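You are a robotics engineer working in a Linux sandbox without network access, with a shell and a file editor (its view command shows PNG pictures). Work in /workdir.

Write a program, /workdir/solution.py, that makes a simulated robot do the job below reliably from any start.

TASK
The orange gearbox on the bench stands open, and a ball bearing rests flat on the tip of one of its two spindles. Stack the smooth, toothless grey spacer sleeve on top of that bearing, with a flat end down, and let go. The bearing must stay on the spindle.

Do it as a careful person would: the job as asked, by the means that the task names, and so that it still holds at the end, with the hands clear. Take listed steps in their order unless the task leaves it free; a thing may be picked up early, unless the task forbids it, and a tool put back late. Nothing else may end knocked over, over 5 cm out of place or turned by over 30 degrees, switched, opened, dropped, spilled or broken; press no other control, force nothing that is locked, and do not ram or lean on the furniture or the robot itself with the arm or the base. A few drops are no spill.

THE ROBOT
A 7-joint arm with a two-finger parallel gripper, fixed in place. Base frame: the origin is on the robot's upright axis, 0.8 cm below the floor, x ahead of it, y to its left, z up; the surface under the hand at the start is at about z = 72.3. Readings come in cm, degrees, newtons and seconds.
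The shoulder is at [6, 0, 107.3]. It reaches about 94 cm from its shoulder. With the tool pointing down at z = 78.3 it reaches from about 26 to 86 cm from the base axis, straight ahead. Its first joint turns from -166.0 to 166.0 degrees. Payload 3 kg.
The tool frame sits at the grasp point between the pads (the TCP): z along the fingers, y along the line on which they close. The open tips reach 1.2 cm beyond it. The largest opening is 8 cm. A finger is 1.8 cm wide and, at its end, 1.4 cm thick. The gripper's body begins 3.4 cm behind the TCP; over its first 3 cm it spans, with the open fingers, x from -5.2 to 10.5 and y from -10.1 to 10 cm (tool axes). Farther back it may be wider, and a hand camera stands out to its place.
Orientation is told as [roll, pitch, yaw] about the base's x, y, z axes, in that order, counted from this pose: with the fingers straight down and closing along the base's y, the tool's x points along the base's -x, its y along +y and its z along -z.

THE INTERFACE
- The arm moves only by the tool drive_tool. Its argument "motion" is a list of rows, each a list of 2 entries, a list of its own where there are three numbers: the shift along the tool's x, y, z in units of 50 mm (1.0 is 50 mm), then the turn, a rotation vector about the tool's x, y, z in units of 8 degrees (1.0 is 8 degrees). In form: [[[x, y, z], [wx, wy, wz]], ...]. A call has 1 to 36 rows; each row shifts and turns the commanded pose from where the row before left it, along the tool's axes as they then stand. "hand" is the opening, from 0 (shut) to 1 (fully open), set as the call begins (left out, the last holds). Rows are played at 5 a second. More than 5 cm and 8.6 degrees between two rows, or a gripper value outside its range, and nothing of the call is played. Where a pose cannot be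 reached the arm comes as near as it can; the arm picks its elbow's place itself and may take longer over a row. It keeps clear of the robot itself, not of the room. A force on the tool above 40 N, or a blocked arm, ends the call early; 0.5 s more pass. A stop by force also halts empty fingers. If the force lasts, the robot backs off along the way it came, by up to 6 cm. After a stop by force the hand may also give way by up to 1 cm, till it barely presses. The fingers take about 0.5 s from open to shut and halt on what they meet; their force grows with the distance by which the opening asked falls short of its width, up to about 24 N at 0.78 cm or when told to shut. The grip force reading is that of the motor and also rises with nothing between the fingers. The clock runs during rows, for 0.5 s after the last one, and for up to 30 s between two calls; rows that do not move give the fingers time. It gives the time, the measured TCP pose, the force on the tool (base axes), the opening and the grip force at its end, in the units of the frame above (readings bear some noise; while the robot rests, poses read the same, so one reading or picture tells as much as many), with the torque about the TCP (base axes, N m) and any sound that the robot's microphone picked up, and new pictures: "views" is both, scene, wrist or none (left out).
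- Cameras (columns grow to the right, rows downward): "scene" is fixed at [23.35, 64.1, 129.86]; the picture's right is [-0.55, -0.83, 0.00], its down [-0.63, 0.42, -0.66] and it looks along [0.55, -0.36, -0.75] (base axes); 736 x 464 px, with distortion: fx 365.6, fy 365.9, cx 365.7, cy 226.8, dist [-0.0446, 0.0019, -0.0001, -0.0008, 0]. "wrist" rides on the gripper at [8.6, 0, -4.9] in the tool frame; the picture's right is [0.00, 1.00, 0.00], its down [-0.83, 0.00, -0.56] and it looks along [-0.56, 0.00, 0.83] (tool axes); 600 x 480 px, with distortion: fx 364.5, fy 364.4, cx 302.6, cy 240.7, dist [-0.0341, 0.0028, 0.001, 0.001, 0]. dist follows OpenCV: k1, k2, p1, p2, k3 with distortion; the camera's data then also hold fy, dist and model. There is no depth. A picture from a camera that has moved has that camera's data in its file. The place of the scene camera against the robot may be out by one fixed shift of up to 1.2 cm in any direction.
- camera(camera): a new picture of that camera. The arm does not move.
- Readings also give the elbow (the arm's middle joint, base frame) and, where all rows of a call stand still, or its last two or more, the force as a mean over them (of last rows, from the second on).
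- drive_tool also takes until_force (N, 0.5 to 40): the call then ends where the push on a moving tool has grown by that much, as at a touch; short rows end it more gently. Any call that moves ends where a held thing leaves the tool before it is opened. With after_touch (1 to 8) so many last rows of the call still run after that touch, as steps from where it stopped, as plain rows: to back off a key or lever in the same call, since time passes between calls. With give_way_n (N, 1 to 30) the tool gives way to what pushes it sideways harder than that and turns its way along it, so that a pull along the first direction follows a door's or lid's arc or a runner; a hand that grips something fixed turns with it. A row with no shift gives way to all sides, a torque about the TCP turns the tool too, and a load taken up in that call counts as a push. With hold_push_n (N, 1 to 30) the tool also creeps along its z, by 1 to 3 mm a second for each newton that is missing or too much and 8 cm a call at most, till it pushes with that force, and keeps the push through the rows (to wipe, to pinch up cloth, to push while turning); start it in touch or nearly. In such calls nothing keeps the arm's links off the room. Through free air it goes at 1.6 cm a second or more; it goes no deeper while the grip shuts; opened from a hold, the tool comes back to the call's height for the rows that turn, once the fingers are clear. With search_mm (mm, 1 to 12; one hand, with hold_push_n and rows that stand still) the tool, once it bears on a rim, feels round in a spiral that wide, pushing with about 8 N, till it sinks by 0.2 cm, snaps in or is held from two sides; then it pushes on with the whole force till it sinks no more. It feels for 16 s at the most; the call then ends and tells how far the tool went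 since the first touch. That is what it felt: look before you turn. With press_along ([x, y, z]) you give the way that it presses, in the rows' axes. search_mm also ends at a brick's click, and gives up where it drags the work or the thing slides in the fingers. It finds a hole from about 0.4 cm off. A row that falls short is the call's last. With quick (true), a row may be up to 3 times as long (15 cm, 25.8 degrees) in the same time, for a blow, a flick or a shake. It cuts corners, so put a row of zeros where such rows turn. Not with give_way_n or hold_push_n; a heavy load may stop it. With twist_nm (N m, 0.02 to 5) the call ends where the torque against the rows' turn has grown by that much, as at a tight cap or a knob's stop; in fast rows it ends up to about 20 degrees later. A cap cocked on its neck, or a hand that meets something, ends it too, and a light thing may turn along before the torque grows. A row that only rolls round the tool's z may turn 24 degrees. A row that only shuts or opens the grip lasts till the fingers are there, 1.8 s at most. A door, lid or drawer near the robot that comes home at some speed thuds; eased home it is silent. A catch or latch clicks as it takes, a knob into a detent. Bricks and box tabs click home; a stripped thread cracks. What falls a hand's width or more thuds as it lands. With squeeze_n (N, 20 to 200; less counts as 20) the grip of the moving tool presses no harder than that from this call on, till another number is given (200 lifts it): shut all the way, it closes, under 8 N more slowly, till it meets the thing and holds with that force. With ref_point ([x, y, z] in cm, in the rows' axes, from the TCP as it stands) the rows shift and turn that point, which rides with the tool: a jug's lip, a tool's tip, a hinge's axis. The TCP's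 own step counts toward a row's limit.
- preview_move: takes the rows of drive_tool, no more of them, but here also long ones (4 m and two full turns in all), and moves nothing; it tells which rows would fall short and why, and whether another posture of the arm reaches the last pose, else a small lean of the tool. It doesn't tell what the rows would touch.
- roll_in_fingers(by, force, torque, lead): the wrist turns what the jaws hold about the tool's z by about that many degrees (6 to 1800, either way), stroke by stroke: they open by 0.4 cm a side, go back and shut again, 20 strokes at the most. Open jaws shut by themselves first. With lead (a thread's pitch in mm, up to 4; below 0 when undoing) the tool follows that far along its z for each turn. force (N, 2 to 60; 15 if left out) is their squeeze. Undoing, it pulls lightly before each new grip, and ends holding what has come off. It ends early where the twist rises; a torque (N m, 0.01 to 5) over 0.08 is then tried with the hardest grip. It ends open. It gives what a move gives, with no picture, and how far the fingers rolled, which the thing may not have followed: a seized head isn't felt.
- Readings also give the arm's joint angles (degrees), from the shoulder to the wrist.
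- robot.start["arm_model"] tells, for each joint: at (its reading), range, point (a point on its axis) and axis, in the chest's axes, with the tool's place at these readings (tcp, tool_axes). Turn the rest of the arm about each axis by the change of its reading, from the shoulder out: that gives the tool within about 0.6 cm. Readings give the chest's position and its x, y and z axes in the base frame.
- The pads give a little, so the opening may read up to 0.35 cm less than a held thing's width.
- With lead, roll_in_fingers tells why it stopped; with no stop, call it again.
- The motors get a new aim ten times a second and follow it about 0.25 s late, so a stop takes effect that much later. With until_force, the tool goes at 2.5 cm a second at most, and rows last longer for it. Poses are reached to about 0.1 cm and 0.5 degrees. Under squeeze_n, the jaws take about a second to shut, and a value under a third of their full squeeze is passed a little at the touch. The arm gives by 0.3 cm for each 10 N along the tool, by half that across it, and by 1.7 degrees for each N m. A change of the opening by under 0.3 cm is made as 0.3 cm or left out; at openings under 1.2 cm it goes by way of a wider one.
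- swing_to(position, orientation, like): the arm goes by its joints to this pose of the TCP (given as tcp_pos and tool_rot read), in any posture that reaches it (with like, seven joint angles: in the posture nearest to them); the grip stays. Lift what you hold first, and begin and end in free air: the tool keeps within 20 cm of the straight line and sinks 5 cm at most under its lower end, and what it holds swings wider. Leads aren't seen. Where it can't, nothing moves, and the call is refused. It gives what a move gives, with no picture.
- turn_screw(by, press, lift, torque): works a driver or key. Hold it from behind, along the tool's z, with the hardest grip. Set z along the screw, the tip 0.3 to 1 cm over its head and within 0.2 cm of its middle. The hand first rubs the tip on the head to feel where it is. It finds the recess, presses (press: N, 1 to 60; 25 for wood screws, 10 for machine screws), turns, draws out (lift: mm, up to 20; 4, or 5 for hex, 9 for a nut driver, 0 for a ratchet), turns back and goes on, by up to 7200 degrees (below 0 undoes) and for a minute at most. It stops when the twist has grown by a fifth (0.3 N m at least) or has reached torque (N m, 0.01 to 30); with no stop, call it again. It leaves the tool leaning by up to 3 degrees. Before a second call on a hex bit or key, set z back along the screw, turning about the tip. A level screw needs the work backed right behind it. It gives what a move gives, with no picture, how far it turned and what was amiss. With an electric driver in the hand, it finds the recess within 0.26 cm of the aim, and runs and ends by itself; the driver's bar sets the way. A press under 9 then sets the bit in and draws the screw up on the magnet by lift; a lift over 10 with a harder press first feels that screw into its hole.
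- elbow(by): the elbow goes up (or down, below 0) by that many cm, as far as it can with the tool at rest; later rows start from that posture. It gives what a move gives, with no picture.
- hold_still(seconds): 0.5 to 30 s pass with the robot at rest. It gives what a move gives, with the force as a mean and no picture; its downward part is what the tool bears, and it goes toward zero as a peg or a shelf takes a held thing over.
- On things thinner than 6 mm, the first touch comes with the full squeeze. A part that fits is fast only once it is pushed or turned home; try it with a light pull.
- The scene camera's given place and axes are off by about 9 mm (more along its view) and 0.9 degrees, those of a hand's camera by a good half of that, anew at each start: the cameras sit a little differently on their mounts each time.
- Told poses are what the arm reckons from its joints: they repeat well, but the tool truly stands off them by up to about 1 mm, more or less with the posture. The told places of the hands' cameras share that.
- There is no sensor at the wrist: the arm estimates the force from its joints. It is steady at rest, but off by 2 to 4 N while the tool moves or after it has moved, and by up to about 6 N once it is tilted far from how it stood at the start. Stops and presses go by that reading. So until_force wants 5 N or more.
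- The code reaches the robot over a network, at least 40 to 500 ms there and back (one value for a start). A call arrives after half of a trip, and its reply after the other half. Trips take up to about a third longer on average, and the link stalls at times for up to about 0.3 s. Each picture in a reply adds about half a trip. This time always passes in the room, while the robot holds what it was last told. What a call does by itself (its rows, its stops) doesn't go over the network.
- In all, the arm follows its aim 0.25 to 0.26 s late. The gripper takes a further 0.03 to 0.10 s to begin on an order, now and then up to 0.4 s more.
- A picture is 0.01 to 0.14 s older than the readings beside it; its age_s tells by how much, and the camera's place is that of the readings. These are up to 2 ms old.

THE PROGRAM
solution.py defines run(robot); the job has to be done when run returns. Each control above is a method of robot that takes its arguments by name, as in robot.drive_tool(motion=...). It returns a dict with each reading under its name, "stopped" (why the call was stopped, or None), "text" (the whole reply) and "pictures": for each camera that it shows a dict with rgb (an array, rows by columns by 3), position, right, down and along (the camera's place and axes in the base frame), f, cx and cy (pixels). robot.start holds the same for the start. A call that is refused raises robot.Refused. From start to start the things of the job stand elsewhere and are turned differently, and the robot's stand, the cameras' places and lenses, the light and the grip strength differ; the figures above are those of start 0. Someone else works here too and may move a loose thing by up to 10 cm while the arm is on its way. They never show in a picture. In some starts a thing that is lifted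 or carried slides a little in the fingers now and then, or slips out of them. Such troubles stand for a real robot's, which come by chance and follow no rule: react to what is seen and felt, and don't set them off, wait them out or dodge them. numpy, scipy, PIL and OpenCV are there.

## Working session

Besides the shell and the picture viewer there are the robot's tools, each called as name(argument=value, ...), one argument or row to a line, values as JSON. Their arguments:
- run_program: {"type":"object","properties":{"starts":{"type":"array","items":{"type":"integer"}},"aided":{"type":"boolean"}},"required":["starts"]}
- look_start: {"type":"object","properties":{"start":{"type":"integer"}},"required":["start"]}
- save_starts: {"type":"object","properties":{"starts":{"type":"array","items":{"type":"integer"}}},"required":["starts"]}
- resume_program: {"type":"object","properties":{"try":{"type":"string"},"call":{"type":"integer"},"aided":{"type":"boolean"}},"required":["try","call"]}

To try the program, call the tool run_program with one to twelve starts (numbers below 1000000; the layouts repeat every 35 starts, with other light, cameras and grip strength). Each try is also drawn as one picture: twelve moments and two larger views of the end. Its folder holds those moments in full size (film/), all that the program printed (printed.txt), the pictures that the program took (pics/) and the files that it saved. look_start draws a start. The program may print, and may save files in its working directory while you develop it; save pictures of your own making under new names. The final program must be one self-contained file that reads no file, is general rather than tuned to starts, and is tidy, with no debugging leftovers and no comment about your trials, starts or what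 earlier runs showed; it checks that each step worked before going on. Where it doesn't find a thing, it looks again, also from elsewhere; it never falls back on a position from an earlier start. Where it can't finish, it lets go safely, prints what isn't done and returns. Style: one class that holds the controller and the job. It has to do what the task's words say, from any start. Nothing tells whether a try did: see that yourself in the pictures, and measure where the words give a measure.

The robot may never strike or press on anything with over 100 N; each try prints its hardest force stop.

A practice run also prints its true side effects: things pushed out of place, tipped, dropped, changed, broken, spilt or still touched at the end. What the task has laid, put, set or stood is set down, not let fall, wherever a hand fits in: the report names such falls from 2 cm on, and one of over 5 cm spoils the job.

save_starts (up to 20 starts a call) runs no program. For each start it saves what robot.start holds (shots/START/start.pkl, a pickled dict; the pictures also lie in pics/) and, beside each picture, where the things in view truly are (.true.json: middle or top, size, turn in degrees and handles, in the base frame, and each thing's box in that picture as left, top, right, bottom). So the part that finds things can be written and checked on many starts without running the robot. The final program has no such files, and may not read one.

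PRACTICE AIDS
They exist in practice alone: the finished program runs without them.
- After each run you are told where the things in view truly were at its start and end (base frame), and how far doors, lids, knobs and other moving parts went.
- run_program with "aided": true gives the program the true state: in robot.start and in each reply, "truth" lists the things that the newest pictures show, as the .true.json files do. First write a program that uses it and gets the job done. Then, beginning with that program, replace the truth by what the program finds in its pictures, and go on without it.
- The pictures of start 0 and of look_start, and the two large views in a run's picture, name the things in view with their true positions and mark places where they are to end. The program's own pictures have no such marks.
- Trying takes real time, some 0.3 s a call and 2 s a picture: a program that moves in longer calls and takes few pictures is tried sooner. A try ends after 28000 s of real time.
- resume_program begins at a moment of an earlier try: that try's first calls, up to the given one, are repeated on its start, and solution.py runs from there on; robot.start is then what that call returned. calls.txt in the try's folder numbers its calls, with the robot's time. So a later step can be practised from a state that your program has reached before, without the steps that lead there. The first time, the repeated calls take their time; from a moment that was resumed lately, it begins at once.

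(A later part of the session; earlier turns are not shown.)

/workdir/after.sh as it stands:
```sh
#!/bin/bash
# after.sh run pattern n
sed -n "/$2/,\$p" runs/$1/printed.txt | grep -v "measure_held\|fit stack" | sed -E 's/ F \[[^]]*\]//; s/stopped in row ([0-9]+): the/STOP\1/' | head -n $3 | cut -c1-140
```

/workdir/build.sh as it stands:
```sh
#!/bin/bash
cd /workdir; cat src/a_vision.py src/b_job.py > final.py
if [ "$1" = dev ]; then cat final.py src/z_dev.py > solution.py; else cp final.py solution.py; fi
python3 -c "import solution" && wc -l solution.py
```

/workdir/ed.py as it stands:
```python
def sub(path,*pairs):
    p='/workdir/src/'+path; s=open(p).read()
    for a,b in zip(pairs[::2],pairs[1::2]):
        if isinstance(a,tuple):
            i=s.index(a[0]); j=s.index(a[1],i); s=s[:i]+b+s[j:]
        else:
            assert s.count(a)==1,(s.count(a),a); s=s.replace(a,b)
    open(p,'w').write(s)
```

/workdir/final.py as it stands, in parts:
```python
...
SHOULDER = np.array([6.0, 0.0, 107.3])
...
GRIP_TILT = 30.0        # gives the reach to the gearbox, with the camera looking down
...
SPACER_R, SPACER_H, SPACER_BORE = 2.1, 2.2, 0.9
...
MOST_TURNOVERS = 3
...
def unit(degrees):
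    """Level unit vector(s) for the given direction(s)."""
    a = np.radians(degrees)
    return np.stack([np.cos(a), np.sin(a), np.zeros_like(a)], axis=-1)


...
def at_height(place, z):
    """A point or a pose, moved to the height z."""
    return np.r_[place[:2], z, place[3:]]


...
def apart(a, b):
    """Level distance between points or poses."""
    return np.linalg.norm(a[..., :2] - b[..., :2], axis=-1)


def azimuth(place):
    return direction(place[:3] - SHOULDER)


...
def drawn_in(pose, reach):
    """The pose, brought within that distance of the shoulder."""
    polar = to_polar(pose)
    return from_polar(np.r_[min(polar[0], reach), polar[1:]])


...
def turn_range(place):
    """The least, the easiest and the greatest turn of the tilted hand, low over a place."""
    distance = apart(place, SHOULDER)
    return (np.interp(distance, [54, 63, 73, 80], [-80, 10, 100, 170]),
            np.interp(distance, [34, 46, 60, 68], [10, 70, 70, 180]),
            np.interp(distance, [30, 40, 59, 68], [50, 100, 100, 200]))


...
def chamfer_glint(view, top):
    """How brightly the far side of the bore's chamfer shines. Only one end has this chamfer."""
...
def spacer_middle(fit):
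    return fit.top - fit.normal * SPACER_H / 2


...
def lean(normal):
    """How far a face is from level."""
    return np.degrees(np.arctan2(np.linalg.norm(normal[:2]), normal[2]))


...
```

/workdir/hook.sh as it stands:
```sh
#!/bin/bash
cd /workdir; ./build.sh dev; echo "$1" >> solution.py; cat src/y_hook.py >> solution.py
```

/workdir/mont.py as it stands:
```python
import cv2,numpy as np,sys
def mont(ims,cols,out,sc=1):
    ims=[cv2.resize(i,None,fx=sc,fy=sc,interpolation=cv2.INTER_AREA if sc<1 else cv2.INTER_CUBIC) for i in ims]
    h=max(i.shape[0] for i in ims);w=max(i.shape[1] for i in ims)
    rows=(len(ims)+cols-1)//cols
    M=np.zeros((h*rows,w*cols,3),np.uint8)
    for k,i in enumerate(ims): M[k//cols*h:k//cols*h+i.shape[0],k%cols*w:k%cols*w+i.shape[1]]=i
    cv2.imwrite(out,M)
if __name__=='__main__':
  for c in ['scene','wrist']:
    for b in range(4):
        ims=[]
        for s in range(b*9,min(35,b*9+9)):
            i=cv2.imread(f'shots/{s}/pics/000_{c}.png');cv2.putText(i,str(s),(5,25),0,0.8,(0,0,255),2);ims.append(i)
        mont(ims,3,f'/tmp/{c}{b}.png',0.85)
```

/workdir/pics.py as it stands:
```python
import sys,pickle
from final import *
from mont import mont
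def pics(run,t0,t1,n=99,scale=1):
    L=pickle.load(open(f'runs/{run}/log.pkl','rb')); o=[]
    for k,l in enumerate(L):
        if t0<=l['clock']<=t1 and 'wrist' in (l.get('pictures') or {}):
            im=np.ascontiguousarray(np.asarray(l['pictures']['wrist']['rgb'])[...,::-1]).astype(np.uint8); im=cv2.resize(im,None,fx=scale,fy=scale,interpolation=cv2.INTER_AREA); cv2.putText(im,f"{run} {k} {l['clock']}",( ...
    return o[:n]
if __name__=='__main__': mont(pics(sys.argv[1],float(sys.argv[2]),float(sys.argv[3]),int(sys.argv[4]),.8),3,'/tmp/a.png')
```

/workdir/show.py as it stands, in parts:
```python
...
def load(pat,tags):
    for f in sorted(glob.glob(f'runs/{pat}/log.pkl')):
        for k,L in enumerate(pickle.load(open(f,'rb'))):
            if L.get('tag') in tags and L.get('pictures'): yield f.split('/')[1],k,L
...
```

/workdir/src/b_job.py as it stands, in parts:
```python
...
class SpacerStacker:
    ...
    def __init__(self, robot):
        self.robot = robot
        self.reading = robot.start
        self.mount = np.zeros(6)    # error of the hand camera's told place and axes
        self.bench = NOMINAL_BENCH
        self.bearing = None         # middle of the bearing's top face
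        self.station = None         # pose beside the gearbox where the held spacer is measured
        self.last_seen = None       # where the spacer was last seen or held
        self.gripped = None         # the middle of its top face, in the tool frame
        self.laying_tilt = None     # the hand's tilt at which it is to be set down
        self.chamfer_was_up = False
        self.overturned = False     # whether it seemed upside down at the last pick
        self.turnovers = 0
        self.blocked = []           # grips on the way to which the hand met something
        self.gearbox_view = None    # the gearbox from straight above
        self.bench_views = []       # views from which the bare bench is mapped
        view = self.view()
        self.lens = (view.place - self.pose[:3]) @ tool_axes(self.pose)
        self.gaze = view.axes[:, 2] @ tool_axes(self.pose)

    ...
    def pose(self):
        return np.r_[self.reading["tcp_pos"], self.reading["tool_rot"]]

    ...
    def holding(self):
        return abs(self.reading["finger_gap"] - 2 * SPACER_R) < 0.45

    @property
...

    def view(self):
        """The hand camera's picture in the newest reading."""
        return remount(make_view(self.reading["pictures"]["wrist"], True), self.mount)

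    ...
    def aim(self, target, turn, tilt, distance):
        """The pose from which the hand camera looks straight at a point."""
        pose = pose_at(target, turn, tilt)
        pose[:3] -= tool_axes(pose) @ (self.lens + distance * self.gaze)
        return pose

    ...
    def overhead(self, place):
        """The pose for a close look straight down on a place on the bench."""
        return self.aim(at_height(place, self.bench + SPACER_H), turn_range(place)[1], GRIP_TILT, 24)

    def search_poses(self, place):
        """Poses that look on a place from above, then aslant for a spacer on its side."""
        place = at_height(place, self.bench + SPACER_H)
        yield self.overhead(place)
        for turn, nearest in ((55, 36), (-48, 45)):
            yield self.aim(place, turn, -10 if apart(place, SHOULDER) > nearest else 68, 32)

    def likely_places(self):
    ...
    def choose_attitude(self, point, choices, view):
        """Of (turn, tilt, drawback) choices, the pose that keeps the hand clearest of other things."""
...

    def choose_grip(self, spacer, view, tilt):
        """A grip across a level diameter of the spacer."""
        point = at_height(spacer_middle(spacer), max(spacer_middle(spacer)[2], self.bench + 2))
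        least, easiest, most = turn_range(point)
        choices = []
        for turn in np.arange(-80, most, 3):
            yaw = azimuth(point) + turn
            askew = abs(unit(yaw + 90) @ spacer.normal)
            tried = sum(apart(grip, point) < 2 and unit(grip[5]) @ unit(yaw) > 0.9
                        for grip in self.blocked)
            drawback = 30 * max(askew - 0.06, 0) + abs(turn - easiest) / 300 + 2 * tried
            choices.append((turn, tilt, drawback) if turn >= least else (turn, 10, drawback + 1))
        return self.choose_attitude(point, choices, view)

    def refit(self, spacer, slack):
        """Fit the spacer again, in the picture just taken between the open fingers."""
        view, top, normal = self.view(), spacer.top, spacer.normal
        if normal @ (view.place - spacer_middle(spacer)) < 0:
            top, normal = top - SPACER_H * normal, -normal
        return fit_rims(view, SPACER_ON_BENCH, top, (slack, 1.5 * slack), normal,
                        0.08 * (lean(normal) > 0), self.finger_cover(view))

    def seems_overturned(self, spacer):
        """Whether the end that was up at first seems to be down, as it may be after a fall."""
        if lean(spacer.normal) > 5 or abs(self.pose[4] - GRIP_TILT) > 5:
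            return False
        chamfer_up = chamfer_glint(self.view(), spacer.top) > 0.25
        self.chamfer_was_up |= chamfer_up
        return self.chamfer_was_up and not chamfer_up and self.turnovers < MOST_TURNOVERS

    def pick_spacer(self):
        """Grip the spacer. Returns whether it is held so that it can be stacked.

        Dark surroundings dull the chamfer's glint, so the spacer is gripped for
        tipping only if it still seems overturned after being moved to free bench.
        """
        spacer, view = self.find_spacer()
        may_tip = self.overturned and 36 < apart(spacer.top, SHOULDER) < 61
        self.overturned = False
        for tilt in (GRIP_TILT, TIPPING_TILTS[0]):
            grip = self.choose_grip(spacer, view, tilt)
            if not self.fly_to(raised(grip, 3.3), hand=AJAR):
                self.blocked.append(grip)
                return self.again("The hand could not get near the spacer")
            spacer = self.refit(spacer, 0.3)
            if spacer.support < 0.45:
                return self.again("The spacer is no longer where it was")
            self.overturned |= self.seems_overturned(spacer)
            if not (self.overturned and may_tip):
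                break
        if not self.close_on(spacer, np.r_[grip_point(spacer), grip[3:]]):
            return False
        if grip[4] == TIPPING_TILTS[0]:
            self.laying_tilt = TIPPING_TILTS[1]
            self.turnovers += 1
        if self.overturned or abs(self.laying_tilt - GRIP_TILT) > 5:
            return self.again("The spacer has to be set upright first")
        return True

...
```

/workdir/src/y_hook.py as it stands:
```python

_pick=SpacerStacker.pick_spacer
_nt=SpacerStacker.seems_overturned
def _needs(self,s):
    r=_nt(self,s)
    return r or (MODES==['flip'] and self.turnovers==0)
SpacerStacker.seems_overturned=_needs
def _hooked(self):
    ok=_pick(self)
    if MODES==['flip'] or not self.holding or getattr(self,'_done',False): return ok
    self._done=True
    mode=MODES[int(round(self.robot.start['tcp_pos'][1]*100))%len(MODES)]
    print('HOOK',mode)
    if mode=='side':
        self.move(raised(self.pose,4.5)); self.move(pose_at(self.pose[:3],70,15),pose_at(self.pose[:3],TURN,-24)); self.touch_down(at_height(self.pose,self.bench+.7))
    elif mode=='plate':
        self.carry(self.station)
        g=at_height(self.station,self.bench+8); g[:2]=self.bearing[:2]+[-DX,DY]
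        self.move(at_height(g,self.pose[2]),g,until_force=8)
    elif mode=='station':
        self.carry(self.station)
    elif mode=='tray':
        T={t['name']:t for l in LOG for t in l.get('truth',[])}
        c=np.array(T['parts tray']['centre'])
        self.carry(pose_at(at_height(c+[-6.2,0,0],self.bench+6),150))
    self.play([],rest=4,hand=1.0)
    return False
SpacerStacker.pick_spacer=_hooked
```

```bash
cd /workdir && cat > hk.sh <<'E'
#!/bin/bash
for d in runs/$1_*; do echo == $d; sed -n "/${2:-HOOK}/,\$p" $d/printed.txt | grep -E "^[A-Z]|fit (pick|close)|GLINT|SHORT|(fly_to|close_on|empty_hand).*stopped" | sed -E 's/ F \[[^]]*\]//; s/moved \[[^]]*\]//; s/fit pick_spacer.//; s/ spacer sup/ sup/; s/(GLINT [-0-9.]*).*/\1/' | cut -c1-130; done
E
chmod +x hk.sh; ./hk.sh 022
```

```text
== runs/022_start10
HOOK plate
    find_spacer sup 0.86  lean [22.2 15.8] ERR [-1.16, -0.54, -1.25, 92]
    find_spacer sup 0.68  lean [  5.7 -15.4] ERR [-6.47, -9.11, 0.48, 92]
    find_spacer sup 0.89  lean [-55.1 -15.8] ERR [0.11, 0.03, -0.14, 92]
    find_spacer sup 0.84  lean [ 8.1 21.8] ERR [-0.84, -0.66, -1.23, 92]
    find_spacer sup 0.84  lean [ 8.  21.8] ERR [-0.83, -0.66, -1.25, 92]
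    find_spacer sup 0.89  lean [-55.  -15.9] ERR [0.11, 0.03, -0.14, 92]
    find_spacer sup 0.89  lean [-55.1 -15.8] ERR [0.1, 0.03, -0.13, 92]
    find_spacer sup 0.86  lean [ 8. 22.] ERR [-0.84, -0.66, -1.23, 92]
    refit sup 0.73  lean [55.1 15.6] ERR [-0.01, 0.1, 0.12, 92]
271.8 close_on/touch_down 19 [64.41, 48.31, 75.22] [-0.2, 30.0, -160.5] gap 5.56 stopped in row 6: the force on the tool changed b
273.6 close_on/touch_down 17 [64.41, 48.32, 75.2] [-0.5, 30.2, -160.7] gap 5.56 stopped in row 5: the force on the tool changed by
The fingers could not get down beside the spacer; trying again.
    find_spacer sup 0.86  lean [-55.1 -15.5] ERR [0.06, 0.02, -0.1, 92]
    find_spacer sup 0.84  lean [10.9 22.3] ERR [-0.8, -0.7, -1.34, 92]
    find_spacer sup 0.86  lean [-55.1 -15.6] ERR [0.05, 0.02, -0.09, 92]
    find_spacer sup 0.85  lean [-55.2 -15.5] ERR [0.08, 0.02, -0.11, 92]
    refit sup 0.82  lean [-55.2 -15.4] ERR [-0.01, 0.04, 0.02, 92]
354.1 close_on/touch_down 19 [64.46, 48.29, 75.38] [0.3, 10.3, 10.7] gap 5.56 stopped in row 4: the force on the tool changed by a
The fingers could not get down beside the spacer; trying again.
    find_spacer sup 0.90  lean [-55.1 -15.6] ERR [0.12, 0.05, -0.16, 92]
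    find_spacer sup 0.83  lean [11.5 23.3] ERR [-0.84, -0.68, -1.32, 92]
    find_spacer sup 0.90  lean [-55.1 -15.7] ERR [0.1, 0.05, -0.15, 92]
    refit sup 0.74  lean [55.1 15.5] ERR [0.01, 0.07, 0.16, 92]
434.1 close_on/touch_down 19 [64.41, 48.3, 75.28] [-0.4, 30.2, -163.9] gap 5.56 stopped in row 7: the force on the tool changed by
436.0 close_on/touch_down 17 [64.36, 48.28, 75.23] [-0.5, 29.9, -163.8] gap 5.56 stopped in row 6: the force on the tool changed b
The fingers could not get down beside the spacer; trying again.
    find_spacer sup 0.72  lean [ 0.3 -5.8] ERR [-5.87, -9.92, 1.58, 92]
    find_spacer sup 0.90  lean [-55.2 -15.5] ERR [0.05, 0.02, -0.13, 92]
    find_spacer sup 0.88  lean [11.5 23.6] ERR [-1.23, -0.64, -0.94, 92]
    find_spacer sup 0.90  lean [-55.1 -15.5] ERR [0.04, 0.03, -0.13, 92]
    refit sup 0.82  lean [-55.2 -15.4] ERR [-0.03, 0.04, 0.02, 92]
514.7 close_on/touch_down 20 [64.38, 48.31, 75.41] [0.1, 9.8, 10.7] gap 5.56 stopped in row 5: the force on the tool changed by as
516.5 close_on/touch_down 19 [64.4, 48.34, 75.38] [0.4, 9.7, 10.8] gap 5.56 stopped in row 5: the force on the tool changed by as 
The fingers could not get down beside the spacer; trying again.
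    find_spacer sup 0.89  lean [-54.9 -16.3] ERR [0.09, 0.03, -0.15, 92]
    find_spacer sup 0.81  lean [12.7 23.8] ERR [-1.23, -0.66, -0.93, 92]
    find_spacer sup 0.89  lean [-54.9 -16.3] ERR [0.08, 0.03, -0.14, 92]
    refit sup 0.73  lean [55.1 15.5] ERR [-0.0, 0.07, 0.1, 92]
596.6 close_on/touch_down 19 [64.43, 48.28, 75.14] [-0.4, 30.2, -161.0] gap 5.56 stopped in row 8: the force on the tool changed b
598.5 close_on/touch_down 16 [64.39, 48.29, 75.12] [-0.2, 30.2, -160.9] gap 5.56 stopped in row 6: the force on the tool changed b
The fingers could not get down beside the spacer; trying again.
    find_spacer sup 0.91  lean [-55.1 -15.7] ERR [0.06, 0.04, -0.1, 92]
    find_spacer sup 0.91  lean [12.3 23.4] ERR [-1.39, -0.61, -0.73, 92]
    find_spacer sup 0.91  lean [-55.1 -15.8] ERR [0.06, 0.04, -0.09, 92]
    refit sup 0.80  lean [-55.1 -15.6] ERR [-0.01, 0.03, 0.02, 92]
677.4 close_on/touch_down 19 [64.52, 48.28, 75.39] [0.4, 9.9, 10.7] gap 5.56 stopped in row 5: the force on the tool changed by as
The fingers could not get down beside the spacer; trying again.
    find_spacer sup 0.89  lean [-55.2 -15.4] ERR [0.15, 0.03, -0.21, 92]
    find_spacer sup 0.82  lean [11.8 22.6] ERR [-1.01, -0.65, -1.14, 92]
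    find_spacer sup 0.89  lean [-55.2 -15.5] ERR [0.14, 0.03, -0.2, 92]
    find_spacer sup 0.89  lean [-55.2 -15.4] ERR [0.14, 0.03, -0.2, 92]
    refit sup 0.74  lean [55.1 15.6] ERR [-0.01, 0.1, 0.11, 92]
756.3 close_on/touch_down 19 [64.43, 48.36, 75.11] [-0.1, 30.1, -160.6] gap 5.56 stopped in row 9: the force on the tool changed b
758.2 close_on/touch_down 16 [64.41, 48.37, 75.09] [-0.2, 30.1, -161.1] gap 5.56 stopped in row 6: the force on the tool changed b
The fingers could not get down beside the spacer; trying again.
    find_spacer sup 0.67  lean [  7.5 -14.2] ERR [-6.35, -9.2, 0.65, 92]
    find_spacer sup 0.88  lean [-55.  -15.9] ERR [0.1, 0.02, -0.15, 92]
    find_spacer sup 0.85  lean [11.5 22.7] ERR [-1.0, -0.67, -1.16, 92]
    find_spacer sup 0.86  lean [-55.  -15.9] ERR [0.09, 0.03, -0.14, 92]
    refit sup 0.76  lean [55.1 15.5] ERR [-0.01, 0.09, 0.1, 92]
827.3 close_on/touch_down 20 [64.42, 48.32, 75.08] [-0.2, 29.9, -160.7] gap 5.56 stopped in row 8: the force on the tool changed b
829.2 close_on/touch_down 16 [64.44, 48.32, 75.04] [-0.5, 30.1, -160.6] gap 5.56 stopped in row 6: the force on the tool changed b
The fingers could not get down beside the spacer; trying again.
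    find_spacer sup 0.92  lean [-55. -16.] ERR [0.08, 0.03, -0.13, 92]
    find_spacer sup 0.86  lean [12.1 23.6] ERR [-1.24, -0.64, -0.89, 92]
    find_spacer sup 0.92  lean [-55.  -16.1] ERR [0.08, 0.03, -0.13, 92]
    refit sup 0.80  lean [-55.1 -15.5] ERR [-0.02, -0.01, 0.05, 92]
908.5 close_on/touch_down 19 [64.46, 48.3, 75.43] [0.3, 10.2, 10.5] gap 5.56 stopped in row 5: the force on the tool changed by as
The fingers could not get down beside the spacer; trying again.
    find_spacer sup 0.90  lean [-55. -16.] ERR [0.07, 0.02, -0.09, 92]
    find_spacer sup 0.88  lean [12.  22.9] ERR [-1.22, -0.64, -0.88, 92]
    find_spacer sup 0.89  lean [-55.  -16.1] ERR [0.06, 0.02, -0.09, 92]
    refit sup 0.73  lean [55.1 15.6] ERR [-0.02, 0.1, 0.11, 92]
987.7 close_on/touch_down 19 [64.44, 48.3, 75.0] [-0.4, 30.1, -160.7] gap 5.56 stopped in row 10: the force on the tool changed by
989.6 close_on/touch_down 15 [64.42, 48.3, 74.97] [-0.3, 30.6, -160.2] gap 5.56 stopped in row 6: the force on the tool changed by
The fingers could not get down beside the spacer; trying again.
    find_spacer sup 0.91  lean [-55.  -16.1] ERR [0.04, 0.06, -0.1, 92]
    find_spacer sup 0.85  lean [12.1 23.2] ERR [-1.25, -0.61, -0.9, 92]
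    find_spacer sup 0.91  lean [-55.  -16.2] ERR [0.03, 0.07, -0.09, 92]
    refit sup 0.82  lean [-55.1 -15.5] ERR [-0.04, 0.01, 0.03, 92]
1068.7 close_on/touch_down 19 [64.44, 48.21, 75.41] [0.4, 9.9, 10.8] gap 5.56 stopped in row 6: the force on the tool changed by a
The fingers could not get down beside the spacer; trying again.
    find_spacer sup 0.90  lean [-55.2 -15.4] ERR [0.12, 0.02, -0.15, 92]
    find_spacer sup 0.84  lean [11.6 22.5] ERR [-0.96, -0.66, -1.18, 92]
    find_spacer sup 0.88  lean [-55.1 -15.8] ERR [0.09, 0.03, -0.12, 92]
    refit sup 0.75  lean [55.1 15.7] ERR [-0.0, 0.06, 0.09, 92]
The spacer has to be set upright first; trying again.
    find_spacer sup 0.85  lean [0. 0.] ERR [-0.02, -0.02, 0.08, 0]
    refit sup 0.92  lean [0. 0.] ERR [-0.02, 0.05, -0.06, 0]
    GLINT 0.82
    fit close_on/refit sup 0.79  lean [0. 0.] ERR [0.01, 0.04, -0.03, 0]
Done: the spacer stands on the bearing, and the hand is clear.
== runs/022_start23
HOOK plate
    find_spacer sup 0.88  lean [0. 0.] ERR [-0.14, 0.02, -0.19, 180]
    find_spacer sup 0.78  lean [0. 0.] ERR [-0.02, -0.02, -0.03, 180]
    refit sup 0.62  lean [0. 0.] ERR [-0.07, 0.09, -0.03, 180]
    GLINT 0.01
    fit close_on/refit sup 0.55  lean [0. 0.] ERR [-0.04, 0.06, 0.03, 180]
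The spacer has to be set upright first; trying again.
    find_spacer sup 0.82  lean [0. 0.] ERR [-0.04, 0.02, -0.22, 180]
    refit sup 0.67  lean [0. 0.] ERR [-0.12, 0.07, -0.06, 180]
    GLINT 0.01
    refit sup 0.61  lean [0. 0.] ERR [-0.12, 0.06, -0.03, 180]
    fit close_on/refit sup 0.68  lean [0. 0.] ERR [-0.11, 0.02, 0.08, 180]
The spacer has to be set upright first; trying again.
    find_spacer sup 0.81  lean [-14.    8.7] ERR [0.4, -0.88, -1.31, 88]
    find_spacer sup 0.89  lean [  5.8 -56.9] ERR [-0.03, -0.14, 0.16, 88]
    find_spacer sup 0.89  lean [  5.7 -56.9] ERR [-0.03, -0.14, 0.15, 88]
    refit sup 0.72  lean [  5.3 -57. ] ERR [-0.06, -0.03, 0.15, 88]
The spacer has to be set upright first; trying again.
    find_spacer sup 0.82  lean [0. 0.] ERR [-0.01, 0.02, 0.38, 0]
    refit sup 0.90  lean [0. 0.] ERR [-0.01, 0.04, 0.03, 0]
    GLINT 0.80
    fit close_on/refit sup 0.79  lean [0. 0.] ERR [-0.02, 0.01, 0.12, 0]
Done: the spacer stands on the bearing, and the hand is clear.
== runs/022_start3
HOOK plate
    find_spacer sup 0.67  lean [0. 0.] ERR [0.34, -0.18, -1.53, 138]
    find_spacer sup 0.70  lean [-3.7  5.3] ERR [0.45, -0.27, -1.21, 138]
    find_spacer sup 0.74  lean [-4.1 -5.2] ERR [0.47, -0.07, -1.19, 138]
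    find_spacer sup 0.74  lean [11.9  7.4] ERR [0.06, -0.31, -1.87, 138]
    find_spacer sup 0.74  lean [9.1 4.7] ERR [0.1, -0.27, -1.91, 138]
    find_spacer sup 0.78  lean [-16.1   1.6] ERR [0.76, -0.2, -0.92, 138]
    find_spacer sup 0.96  lean [39.   0.3] ERR [-0.07, -0.17, -0.19, 138]
    find_spacer sup 0.79  lean [-17.2   2. ] ERR [0.82, -0.21, -0.75, 138]
    find_spacer sup 0.79  lean [-17.3   1.8] ERR [0.82, -0.2, -0.73, 138]
    find_spacer sup 0.76  lean [-28.5  -0.5] ERR [1.07, -0.13, -0.75, 138]
    find_spacer sup 0.97  lean [39.1 -0. ] ERR [-0.07, -0.13, -0.18, 138]
    find_spacer sup 0.97  lean [39.1  0. ] ERR [-0.07, -0.14, -0.18, 138]
    find_spacer sup 0.76  lean [-28.6  -0.5] ERR [1.07, -0.13, -0.73, 138]
    find_spacer sup 0.97  lean [39.1 -0.1] ERR [-0.07, -0.13, -0.18, 138]
    find_spacer sup 0.75  lean [-28.6  -0.4] ERR [1.07, -0.13, -0.72, 138]
    refit sup 0.67  lean [38.3 -0.2] ERR [-0.04, -0.13, -0.06, 138]
The spacer has to be set upright first; trying again.
    find_spacer sup 0.87  lean [0. 0.] ERR [-0.01, -0.07, -0.05, 180]
    refit sup 0.77  lean [0. 0.] ERR [-0.04, -0.06, -0.05, 180]
    GLINT 0.03
    fit close_on/refit sup 0.63  lean [0. 0.] ERR [-0.0, -0.12, 0.12, 180]
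Done: the spacer stands on the bearing, and the hand is clear.
== runs/022_start30
HOOK plate
    find_spacer sup 0.92  lean [0. 0.] ERR [-0.22, -0.08, -0.46, 180]
    find_spacer sup 0.87  lean [0. 0.] ERR [-0.07, -0.14, -0.73, 180]
    refit sup 0.77  lean [0. 0.] ERR [-0.06, -0.07, 0.09, 180]
    GLINT 0.07
    fit close_on/refit sup 0.62  lean [0. 0.] ERR [-0.01, -0.05, 0.15, 180]
The spacer has to be set upright first; trying again.
    find_spacer sup 0.73  lean [0. 0.] ERR [-0.08, -0.0, 0.36, 180]
    refit sup 0.69  lean [0. 0.] ERR [-0.08, 0.0, -0.06, 180]
    GLINT 0.03
    refit sup 0.62  lean [0. 0.] ERR [-0.1, -0.01, -0.03, 180]
    fit close_on/refit sup 0.67  lean [0. 0.] ERR [-0.1, -0.03, 0.08, 180]
The spacer has to be set upright first; trying again.
    find_spacer sup 0.90  lean [ 44.4 -36.1] ERR [0.07, -0.11, 0.08, 92]
    find_spacer sup 0.91  lean [ 44.4 -36.2] ERR [0.07, -0.11, 0.08, 92]
    find_spacer sup 0.86  lean [-34.9  -4.7] ERR [1.45, -0.53, -0.85, 92]
    find_spacer sup 0.86  lean [-34.8  -4.7] ERR [1.45, -0.53, -0.86, 92]
    refit sup 0.74  lean [ 43.4 -37.4] ERR [0.0, -0.04, 0.07, 92]
The spacer has to be set upright first; trying again.
    find_spacer sup 0.82  lean [0. 0.] ERR [-0.05, 0.05, 0.13, 0]
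    refit sup 0.89  lean [0. 0.] ERR [-0.1, 0.08, 0.05, 0]
    GLINT 0.80
    fit close_on/refit sup 0.82  lean [0. 0.] ERR [-0.06, 0.06, 0.06, 0]
Done: the spacer stands on the bearing, and the hand is clear.
```

```bash
cd /workdir && grep -h GLINT runs/022_start3/printed.txt; cat > when.py <<'E'
import sys,pickle,numpy as np,glob
for d in sorted(glob.glob('runs/'+sys.argv[1])):
    last={}
    for l in pickle.load(open(d+'/log.pkl','rb')):
        for t in l.get('truth',[]):
            n=t['name']
            if any(w in n for w in ('spacer','finger','battery','screw')) or 'centre' not in t: continue
            if n in last and np.linalg.norm(np.subtract(t['centre'],last[n][0]))>.15: print(d,n,last[n],'->',t['centre'],l['clock'],l['tag'])
            last[n]=(t['centre'],l['clock'])
E
python3 when.py '022*'; grep -A4 HOOK runs/022_start3/printed.txt | cut -c1-100;  grep -A5 HOOK runs/022_start30/printed.txt | cut -c1-100
```

```text
    GLINT 0.11 [-0.03, -0.11, 0.07, 0]
    GLINT 0.03 [-0.04, -0.06, -0.05, 180]
runs/022_start10 reducer pinion ([58.5, 58.5, 72.9], 1151.2) -> [58.0, 58.7, 72.9] 1155.8 close_on/touch_down
runs/022_start10 parts tray ([58.5, 58.6, 72.8], 1151.2) -> [58.0, 58.7, 72.8] 1155.8 close_on/touch_down
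runs/022_start10 parts tray ([58.0, 58.7, 72.8], 1155.8) -> [57.8, 58.8, 72.8] 1157.5 look/move
runs/022_start3 reducer pinion ([58.1, 25.1, 73.6], 79.8) -> [57.9, 25.1, 73.6] 81.5 
runs/022_start3 parts tray ([58.1, 25.1, 73.6], 79.8) -> [57.4, 25.0, 73.6] 81.5 
runs/022_start30 parts tray ([59.5, 43.4, 72.6], 89.4) -> [59.1, 43.4, 72.6] 91.0 
HOOK plate
68.9 look/move 36 [45.88, 35.62, 78.39] [-0.3, 20.2, 113.6] F [0.0, -0.8, -3.7] gap 4.14  
75.4 look/move 28 [66.89, 31.97, 83.62] [-0.5, 29.9, -158.0] F [-0.98, 0.69, -3.14] gap 4.14  
79.8 move 6 [68.54, 27.57, 80.17] [0.0, 30.0, -157.5] F [-1.27, 0.21, -2.98] gap 4.14  
81.5  4 [68.54, 27.57, 80.17] [0.0, 30.0, -157.5] F [-1.13, 0.52, -1.48] gap 8.02  
HOOK plate
85.5 look/move 34 [70.41, 46.91, 82.37] [0.0, 29.8, -148.9] F [-1.0, -0.75, -1.25] gap 4.14  
89.4 move 6 [73.03, 43.68, 79.26] [0.0, 30.2, -148.9] F [-1.55, -0.35, 1.1] gap 4.14  
91.0  4 [73.03, 43.68, 79.26] [0.0, 30.2, -148.9] F [-1.67, -0.49, 2.5] gap 7.95  
92.7 empty_hand 4 [73.03, 43.68, 79.26] [0.0, 30.2, -148.9] F [-1.69, -0.51, 2.74] gap 5.55  
94.7 empty_hand/move 7 [73.06, 43.67, 86.39] [0.0, 30.2, -148.9] F [-1.91, 0.38, 0.21] gap 5.55  
```

```bash
cd /workdir && python3 - <<'E'
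from ed import sub
sub('b_job.py',
'''        self.chamfer_was_up = False
''','',
('    def seems_overturned','    def pick_spacer'),
'''    def seems_overturned(self, spacer):
        """Whether the spacer seems to have landed upside down since it was first gripped."""
        return (self.gripped is not None and self.turnovers < MOST_TURNOVERS
                and lean(spacer.normal) < 5 and abs(self.pose[4] - GRIP_TILT) < 5
                and chamfer_glint(self.view(), spacer.top) < 0.25)

''',
'''        return abs(self.reading["finger_gap"] - 2 * SPACER_R) < 0.45
''','''        return self.spans(2 * SPACER_R) or self.spans(SPACER_H)
''',
'''    def view(self):
''','''    def spans(self, width):
        return abs(self.reading["finger_gap"] - width) < 0.45

    def view(self):
''',
('    def choose_grip','    def refit'),
'''    def choose_grip(self, spacer, view, tilt):
        """A grip across a level diameter, or by the ends if the spacer has rolled against something."""
        point = at_height(spacer_middle(spacer), max(spacer_middle(spacer)[2], self.bench + 2))
        least, easiest, most = turn_range(point)
        blocked = [unit(grip[5]) for grip in self.blocked if apart(grip, point) < 2]
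        choices = []
        for turn in np.arange(-80, most, 3):
            ahead, across = unit(azimuth(point) + turn + np.array([0, 90]))
            askew = abs(across @ spacer.normal)
            if blocked and lean(spacer.normal) > 75:
                askew = min(askew, abs(ahead @ spacer.normal))
            tried = sum(way @ ahead > 0.9 for way in blocked)
            drawback = 30 * max(askew - 0.06, 0) + abs(turn - easiest) / 300 + 2 * tried
            choices.append((turn, tilt, drawback) if turn >= least else (turn, 10, drawback + 1))
        return self.choose_attitude(point, choices, view)

''',
'''        if self.overturned or abs(self.laying_tilt - GRIP_TILT) > 5:
''','''        if self.overturned or self.spans(SPACER_H) or abs(self.laying_tilt - GRIP_TILT) > 5:
''')
E
./hook.sh "MODES=['plate']; DX=8.8; DY=-2"; grep -n "holding" src/b_job.py; grep -h "left the tool" runs/01*/printed.txt | sed -E 's/.*gap/gap/' | cut -c1-40 | sort | uniq -c;  grep -h -B1 "has slipped" runs/01*/printed.txt | grep gap| sed -E 's/.*gap/gap/' | cut -c1-90
```

```text
1030 solution.py
35:                    if not self.holding and self.stack_stands():
52:    def holding(self):
355:        return self.holding or self.again("The fingers missed the spacer")
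383:        if not self.holding:
397:        if self.holding:
402:        if self.holding:
412:            if self.holding:
436:            held = self.holding and self.measure_held()
440:            if self.lower_onto_bearing(held, 0.05 + 0.015 * attempt) or not self.holding:
461:            return self.holding and spacer_is_at(view, *top_face(view), 0.055, slack, hidden)
      2 gap 0.0 stopped in row 10: the held thin
      1 gap 0.0 stopped in row 11: the held thin
      1 gap 0.0 stopped in row 14: the held thin
      1 gap 0.0 stopped in row 17: the held thin
      1 gap 0.0 stopped in row 20: the held thin
      1 gap 0.0 stopped in row 21: the held thin
      1 gap 0.0 stopped in row 22: the held thin
      1 gap 0.0 stopped in row 29: the held thin
      2 gap 0.0 stopped in row 4: the held thing
      6 gap 0.0 stopped in row 5: the held thing
      4 gap 0.0 stopped in row 6: the held thing
      3 gap 0.0 stopped in row 7: the held thing
      5 gap 0.0 stopped in row 8: the held thing
      1 gap 0.0 stopped in row 9: the held thing
gap 0.0 stopped in row 6: the held thing left the tool; the commanded pose is  
gap 0.0 stopped in row 5: the held thing left the tool; the commanded pose is  
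gap 0.0 stopped in row 10: the held thing left the tool; the commanded pose is 
gap 0.0 stopped in row 5: the held thing left the tool; the commanded pose is  
gap 0.0 stopped in row 6: the held thing left the tool; the commanded pose is  
gap 0.0 stopped in row 5: the held thing left the tool; the commanded pose is  
gap 0.0 stopped in row 17: the held thing left the tool; the commanded pose is 
gap 0.0 stopped in row 6: the held thing left the tool; the commanded pose is  
gap 0.0 stopped in row 8: the held thing left the tool; the commanded pose is  
gap 0.0 stopped in row 7: the held thing left the tool; the commanded pose is  
gap 0.0 stopped in row 8: the held thing left the tool; the commanded pose is  
gap 0.0 stopped in row 5: the held thing left the tool; the commanded pose is  
gap 0.0 stopped in row 5: the held thing left the tool; the commanded pose is  
gap 0.0 stopped in row 11: the held thing left the tool; the commanded pose is 
gap 0.0 stopped in row 21: the held thing left the tool; the commanded pose is 
gap 0.0 stopped in row 8: the held thing left the tool; the commanded pose is  
gap 0.0 stopped in row 8: the held thing left the tool; the commanded pose is  
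gap 0.0 stopped in row 29: the held thing left the tool; the commanded pose is 
gap 0.0 stopped in row 20: the held thing left the tool; the commanded pose is 
gap 0.0 stopped in row 6: the held thing left the tool; the commanded pose is  
gap 0.0 stopped in row 5: the held thing left the tool; the commanded pose is  
gap 0.0 stopped in row 14: the held thing left the tool; the commanded pose is 
gap 0.0 stopped in row 7: the held thing left the tool; the commanded pose is  
gap 0.0 stopped in row 10: the held thing left the tool; the commanded pose is 
gap 0.0 stopped in row 9: the held thing left the tool; the commanded pose is  
gap 0.0 stopped in row 7: the held thing left the tool; the commanded pose is  
gap 0.0 stopped in row 22: the held thing left the tool; the commanded pose is 
```

run_program(
  starts=[10,3],
  aided=true,
)

```text
start 10: the program ran to its end; ended at 286 s after 87 calls; force stops 0; side effects: none; picture: runs/023_start10/film.png
truly, at the start (base frame, cm): twenty-two millimetre bearing spacer middle [42.7, 56.7, 72.7], turned -86.0 degrees; ball bearing middle [78.1, 44.2, 78.4], turned -176.0 degrees; new spur gear middle [57.3, 40.4, 72.6], turned -176.0 degrees; twenty-four-tooth timing pulley middle [59.0, 30.5, 72.6], turned -176.0 degrees; shaft coupling middle [59.6, 21.5, 73.6], turned -176.0 degrees; reducer pinion middle [58.1, 58.5, 72.9], turned -176.0 degrees; parts tray middle [58.1, 58.5, 72.8], turned -86.0 degrees
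truly, at the end (base frame, cm): twenty-two millimetre bearing spacer middle [78.2, 44.2, 80.2], turned 67.0 degrees; ball bearing middle [78.1, 44.2, 78.4], turned -176.0 degrees; click wrench setting dial middle [83.4, 63.2, 93.2], turned to 0.0 degrees (shut 0.0, open 120.0); new spur gear middle [57.2, 40.4, 72.6], turned -177.0 degrees; click wrench middle [82.3, 64.9, 94.9], turned to -0.0 degrees (shut 0.0, open 32.0); reducer pinion middle [58.1, 58.5, 72.9], turned -176.0 degrees; parts tray middle [58.1, 58.5, 72.8], turned -86.0 degrees; twenty-four-tooth timing pulley middle [59.0, 30.5, 72.6], turned -176.0 degrees; shaft coupling middle [59.6, 21.5, 73.6], turned -176.0 degrees; reducer cover middle [97.0, 47.3, 73.3], turned -86.0 degrees; thumb screw middle [98.0, 63.0, 72.8], turned 180.0 degrees; wiping cloth middle [97.7, 23.9, 71.7], its own corners [[90.8, 31.9, 71.7], [89.7, 17.9, 71.6], [104.1, 16.0, 71.7], [105.4, 30.6, 71.8]], 100% lying open
truly, parts that move: click wrench setting dial turns from 0 (shut) to 120 (open) degrees: 0 at the start, 0 to 0 on the way, 0 at the end; click wrench turns from 0 (shut) to 32 (open) degrees: -0 at the start, -0 to -0 on the way, -0 at the end

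start 3: the program ran to its end; ended at 303 s after 60 calls; force stops 0; side effects: spacer tipped; picture: runs/023_start3/film.png
truly, at the start (base frame, cm): twenty-two millimetre bearing spacer middle [40.3, 1.7, 73.4], turned -101.0 degrees; ball bearing middle [77.3, 29.7, 79.1], turned 178.0 degrees; new spur gear middle [55.6, 7.2, 73.3], turned 178.0 degrees; reducer pinion middle [58.1, 25.1, 73.6], turned 178.0 degrees; parts tray middle [58.1, 25.1, 73.6], turned -92.0 degrees; twenty-four-tooth timing pulley middle [56.3, -2.9, 73.3], turned 178.0 degrees; sockets drawer middle [41.9, 29.2, 60.7], slid to 0.0 (shut 0.0, open 33.6); shaft coupling middle [56.0, -11.9, 74.3], turned 178.0 degrees
truly, at the end (base frame, cm): twenty-two millimetre bearing spacer middle [64.3, 31.4, 74.4], turned -80.0 degrees; ball bearing middle [77.3, 29.7, 79.1], turned 178.0 degrees
truly, parts that move: sockets drawer slides from 0 (shut) to 336 (open) mm: 0 at the start, 0 to 0 on the way, 0 at the end; click wrench setting dial turns from 0 (shut) to 120 (open) degrees: 0 at the start, 0 to 0 on the way, 0 at the end; click wrench turns from 0 (shut) to 32 (open) degrees: -0 at the start, -0 to -0 on the way, -0 at the end; fingers drawer slides from 0 (shut) to 336 (open) mm: 0 at the start, 0 to 0 on the way, 0 at the end; screws drawer slides from 0 (shut) to 336 (open) mm: 0 at the start, 0 to 0 on the way, 0 at the end; flanges drawer slides from 0 (shut) to 336 (open) mm: 0 at the start, 0 to 0 on the way, 0 at the end
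```

```bash
cd /workdir && ./hk.sh 023 | grep -v find_spacer; python3 - <<'E'
s=open('src/y_hook.py').read().replace("c+[-6.2,0,0]","c+[DX,DY,0]"); open('src/y_hook.py','w').write(s)
E
./hook.sh "MODES=['tray']; DX=-0.5; DY=-4.2"
```

```text
== runs/023_start10
HOOK plate
    refit sup 0.71  lean [0. 0.] ERR [-0.04, 0.03, 0.04, 180]
    GLINT 0.03
    fit close_on/refit sup 0.66  lean [0. 0.] ERR [-0.07, 0.06, -0.06, 180]
The spacer has to be set upright first; trying again.
    refit sup 0.64  lean [0. 0.] ERR [0.0, 0.06, -0.14, 180]
    GLINT 0.01
    refit sup 0.62  lean [0. 0.] ERR [0.04, 0.03, -0.16, 180]
    fit close_on/refit sup 0.59  lean [0. 0.] ERR [0.0, 0.08, -0.21, 180]
The spacer has to be set upright first; trying again.
    refit sup 0.75  lean [  7.3 -56.8] ERR [-0.0, -0.01, 0.08, 90]
The spacer has to be set upright first; trying again.
    refit sup 0.87  lean [0. 0.] ERR [0.02, 0.1, -0.05, 0]
    GLINT 0.80
    fit close_on/refit sup 0.77  lean [0. 0.] ERR [0.02, 0.06, -0.02, 0]
Done: the spacer stands on the bearing, and the hand is clear.
== runs/023_start3
HOOK plate
Not done: the spacer is not stacked on the bearing, because it was not found within reach.
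1030 solution.py
```

```bash
cd /workdir && ./after.sh 023_start3 HOOK 32; python3 pics.py 023_start3 85 170 6
```

```text
HOOK plate
92.0 look/move 36 [45.5, 30.35, 78.19] [0.1, 25.6, 97.7] gap 4.1  
99.0 look/move 31 [66.95, 31.88, 83.44] [0.0, 30.0, -157.8] gap 4.1  
103.4 move 6 [68.51, 27.55, 80.14] [0.0, 29.9, -157.3] gap 4.1  
105.1  4 [68.52, 27.53, 80.14] [0.0, 29.9, -157.3] gap 7.98  
106.8 empty_hand 4 [68.52, 27.54, 80.15] [0.0, 29.9, -157.3] gap 5.59  
109.0 empty_hand/move 7 [68.49, 27.51, 87.23] [0.0, 29.9, -157.3] gap 5.59  
110.5 fly_to/move 3 [68.49, 27.52, 87.22] [0.0, 29.9, -157.3] gap 7.98  
113.4 fly_to/move 6 [65.58, 26.18, 89.83] [0.0, 30.0, -156.4] gap 7.98  
121.8 fly_to/move 27 [65.88, 14.8, 94.07] [-0.1, -10.2, 79.0] gap 7.98  
123.3 fly_to/move 4 [65.88, 14.78, 94.05] [-0.3, -9.8, 78.6] gap 7.98  
132.8 fly_to/move 20 [56.73, 32.96, 94.12] [0.1, -9.6, -24.2] gap 7.98  
134.4 fly_to/move 4 [56.71, 32.9, 94.1] [-0.1, -10.3, -24.2] gap 7.98  
143.1 fly_to/move 14 [46.7, 16.86, 112.19] [0.1, 25.3, 22.7] gap 7.98  
144.6 fly_to/move 4 [46.61, 16.84, 112.2] [0.0, 24.8, 22.6] gap 7.98  
157.3 fly_to/move 7 [46.68, 16.85, 112.19] [-0.1, 0.0, 22.1] gap 7.98  
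158.8 fly_to/move 4 [46.68, 16.84, 112.2] [-0.1, 0.0, 22.6] gap 7.98  
    fit find_spacer/likely_places spacer sup 0.67 moved [-0.23 -0.23  0.19] lean [21.7 10.3] ERR [-8.28, -44.74, -0.18, 88]
173.1 fly_to/move 16 [48.03, -13.19, 112.08] [0.0, 25.0, -17.4] gap 7.98  
174.6 fly_to/move 4 [47.91, -13.22, 112.19] [0.0, 25.0, -17.4] gap 7.98  
186.9 fly_to/move 7 [47.94, -13.26, 112.25] [0.3, 0.2, -17.6] gap 7.98  
188.4 fly_to/move 4 [47.94, -13.25, 112.17] [-0.1, 0.0, -17.6] gap 7.98  
205.2 fly_to/move 26 [26.21, 38.92, 112.18] [-0.1, 25.2, 62.8] gap 7.98  
206.8 fly_to/move 4 [26.3, 39.03, 112.2] [0.3, 24.8, 62.4] gap 7.98  
219.3 fly_to/move 7 [26.34, 39.01, 112.21] [-0.3, 0.3, 62.3] gap 7.98  
220.8 fly_to/move 4 [26.23, 39.08, 112.21] [0.0, -0.1, 62.8] gap 7.98  
234.7 fly_to/move 16 [-3.5, 42.95, 112.21] [-0.1, 24.7, 102.2] gap 7.98  
236.2 fly_to/move 4 [-3.5, 42.96, 112.21] [-0.1, 25.2, 102.7] gap 7.98  
248.8 fly_to/move 7 [-3.53, 42.92, 112.19] [0.1, -0.3, 102.7] gap 7.98  
250.3 fly_to/move 4 [-3.53, 42.93, 112.2] [0.1, 0.2, 102.3] gap 7.98  
269.2 fly_to/move 36 [44.09, -21.93, 112.16] [0.2, 20.8, -30.3] gap 7.98  
271.9 fly_to/move 10 [29.79, -36.88, 112.21] [0.1, 24.9, -57.5] gap 7.98  
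```

View /tmp/a.png

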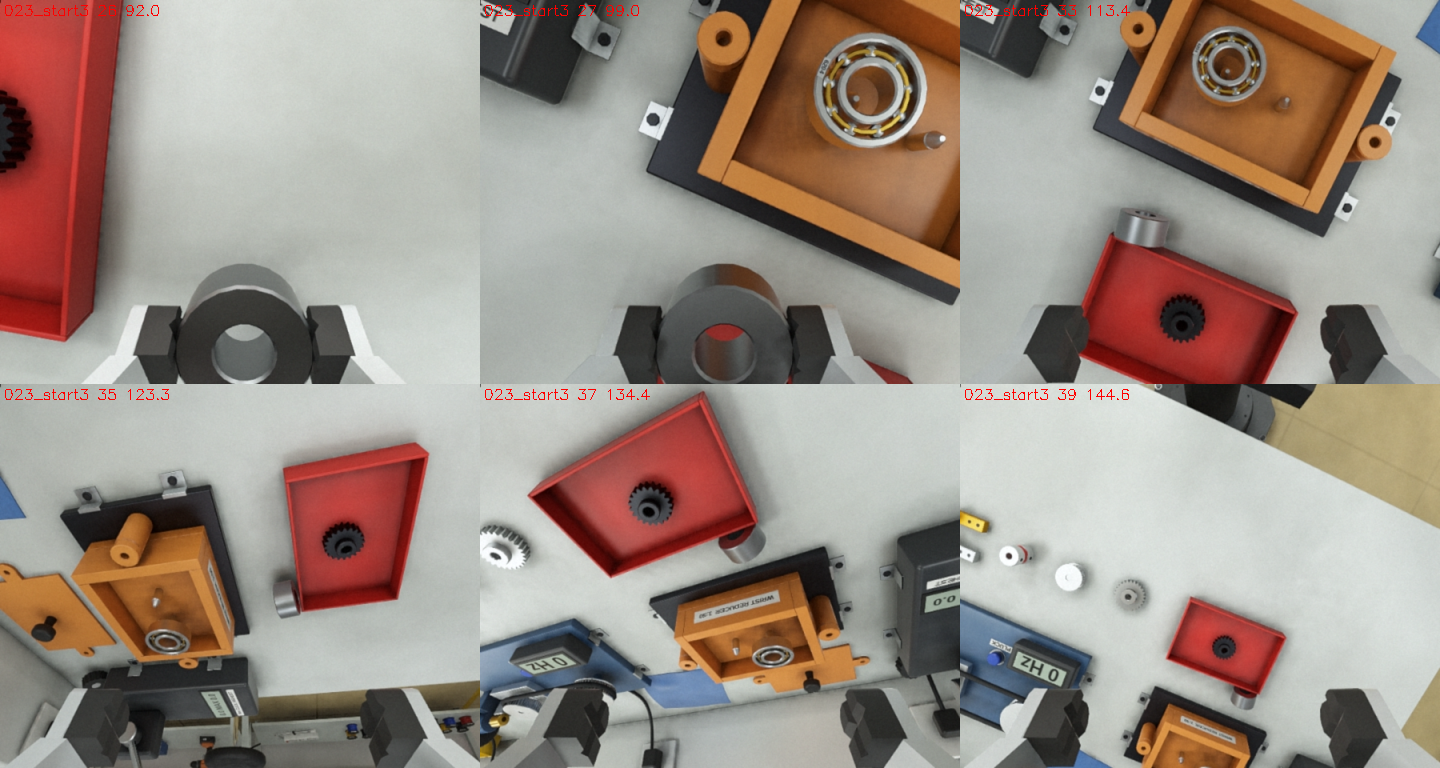

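```bash
cd /workdir && python3 - <<'E'
from ed import sub
sub('b_job.py',
'''        place = at_height(place, self.bench + SPACER_H)
        yield self.overhead(place)
        for turn, nearest in ((55, 36), (-48, 45)):
            yield self.aim(place, turn, -10 if apart(place, SHOULDER) > nearest else 68, 32)
''','''        place, distance = at_height(place, self.bench + SPACER_H), apart(place, SHOULDER)
        yield self.overhead(place)
        yield self.aim(place, 55, -10 if distance > 36 else 68, 32)
        yield self.aim(place, -48, -10 if distance > 45 else 68, 32)
        if distance > 60:
            yield drawn_in(self.aim(place, 175, 5, 24), 76)
''')
E
./build.sh; WILD=1 python3 mock.py 360 0.5 1.99; ./hook.sh "MODES=['tray']; DX=-0.5; DY=-4.2"
```

```text
994 solution.py
done 358 of 360 first short Counter({'swing:untangle': 93, 'short:stack_stands': 1}) rows 610.0 carry 72.0
j3 [30. 48. 53. 56.] j5 [60. 80. 86. 95.]
failed [11, 188] short [(1, 'untangle'), (2, 'untangle'), (4, 'untangle'), (10, 'untangle'), (18, 'untangle'), (19, 'untangle'), (21, 'untangle'), (25, 'untangle'), (28, 'untangle'), (29, 'untangle'), (32, 'untangle'), (37, 'untangle'), (40, 'untangle'), (43, 'untangle'), (51, 'untangle')]
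1032 solution.py
```

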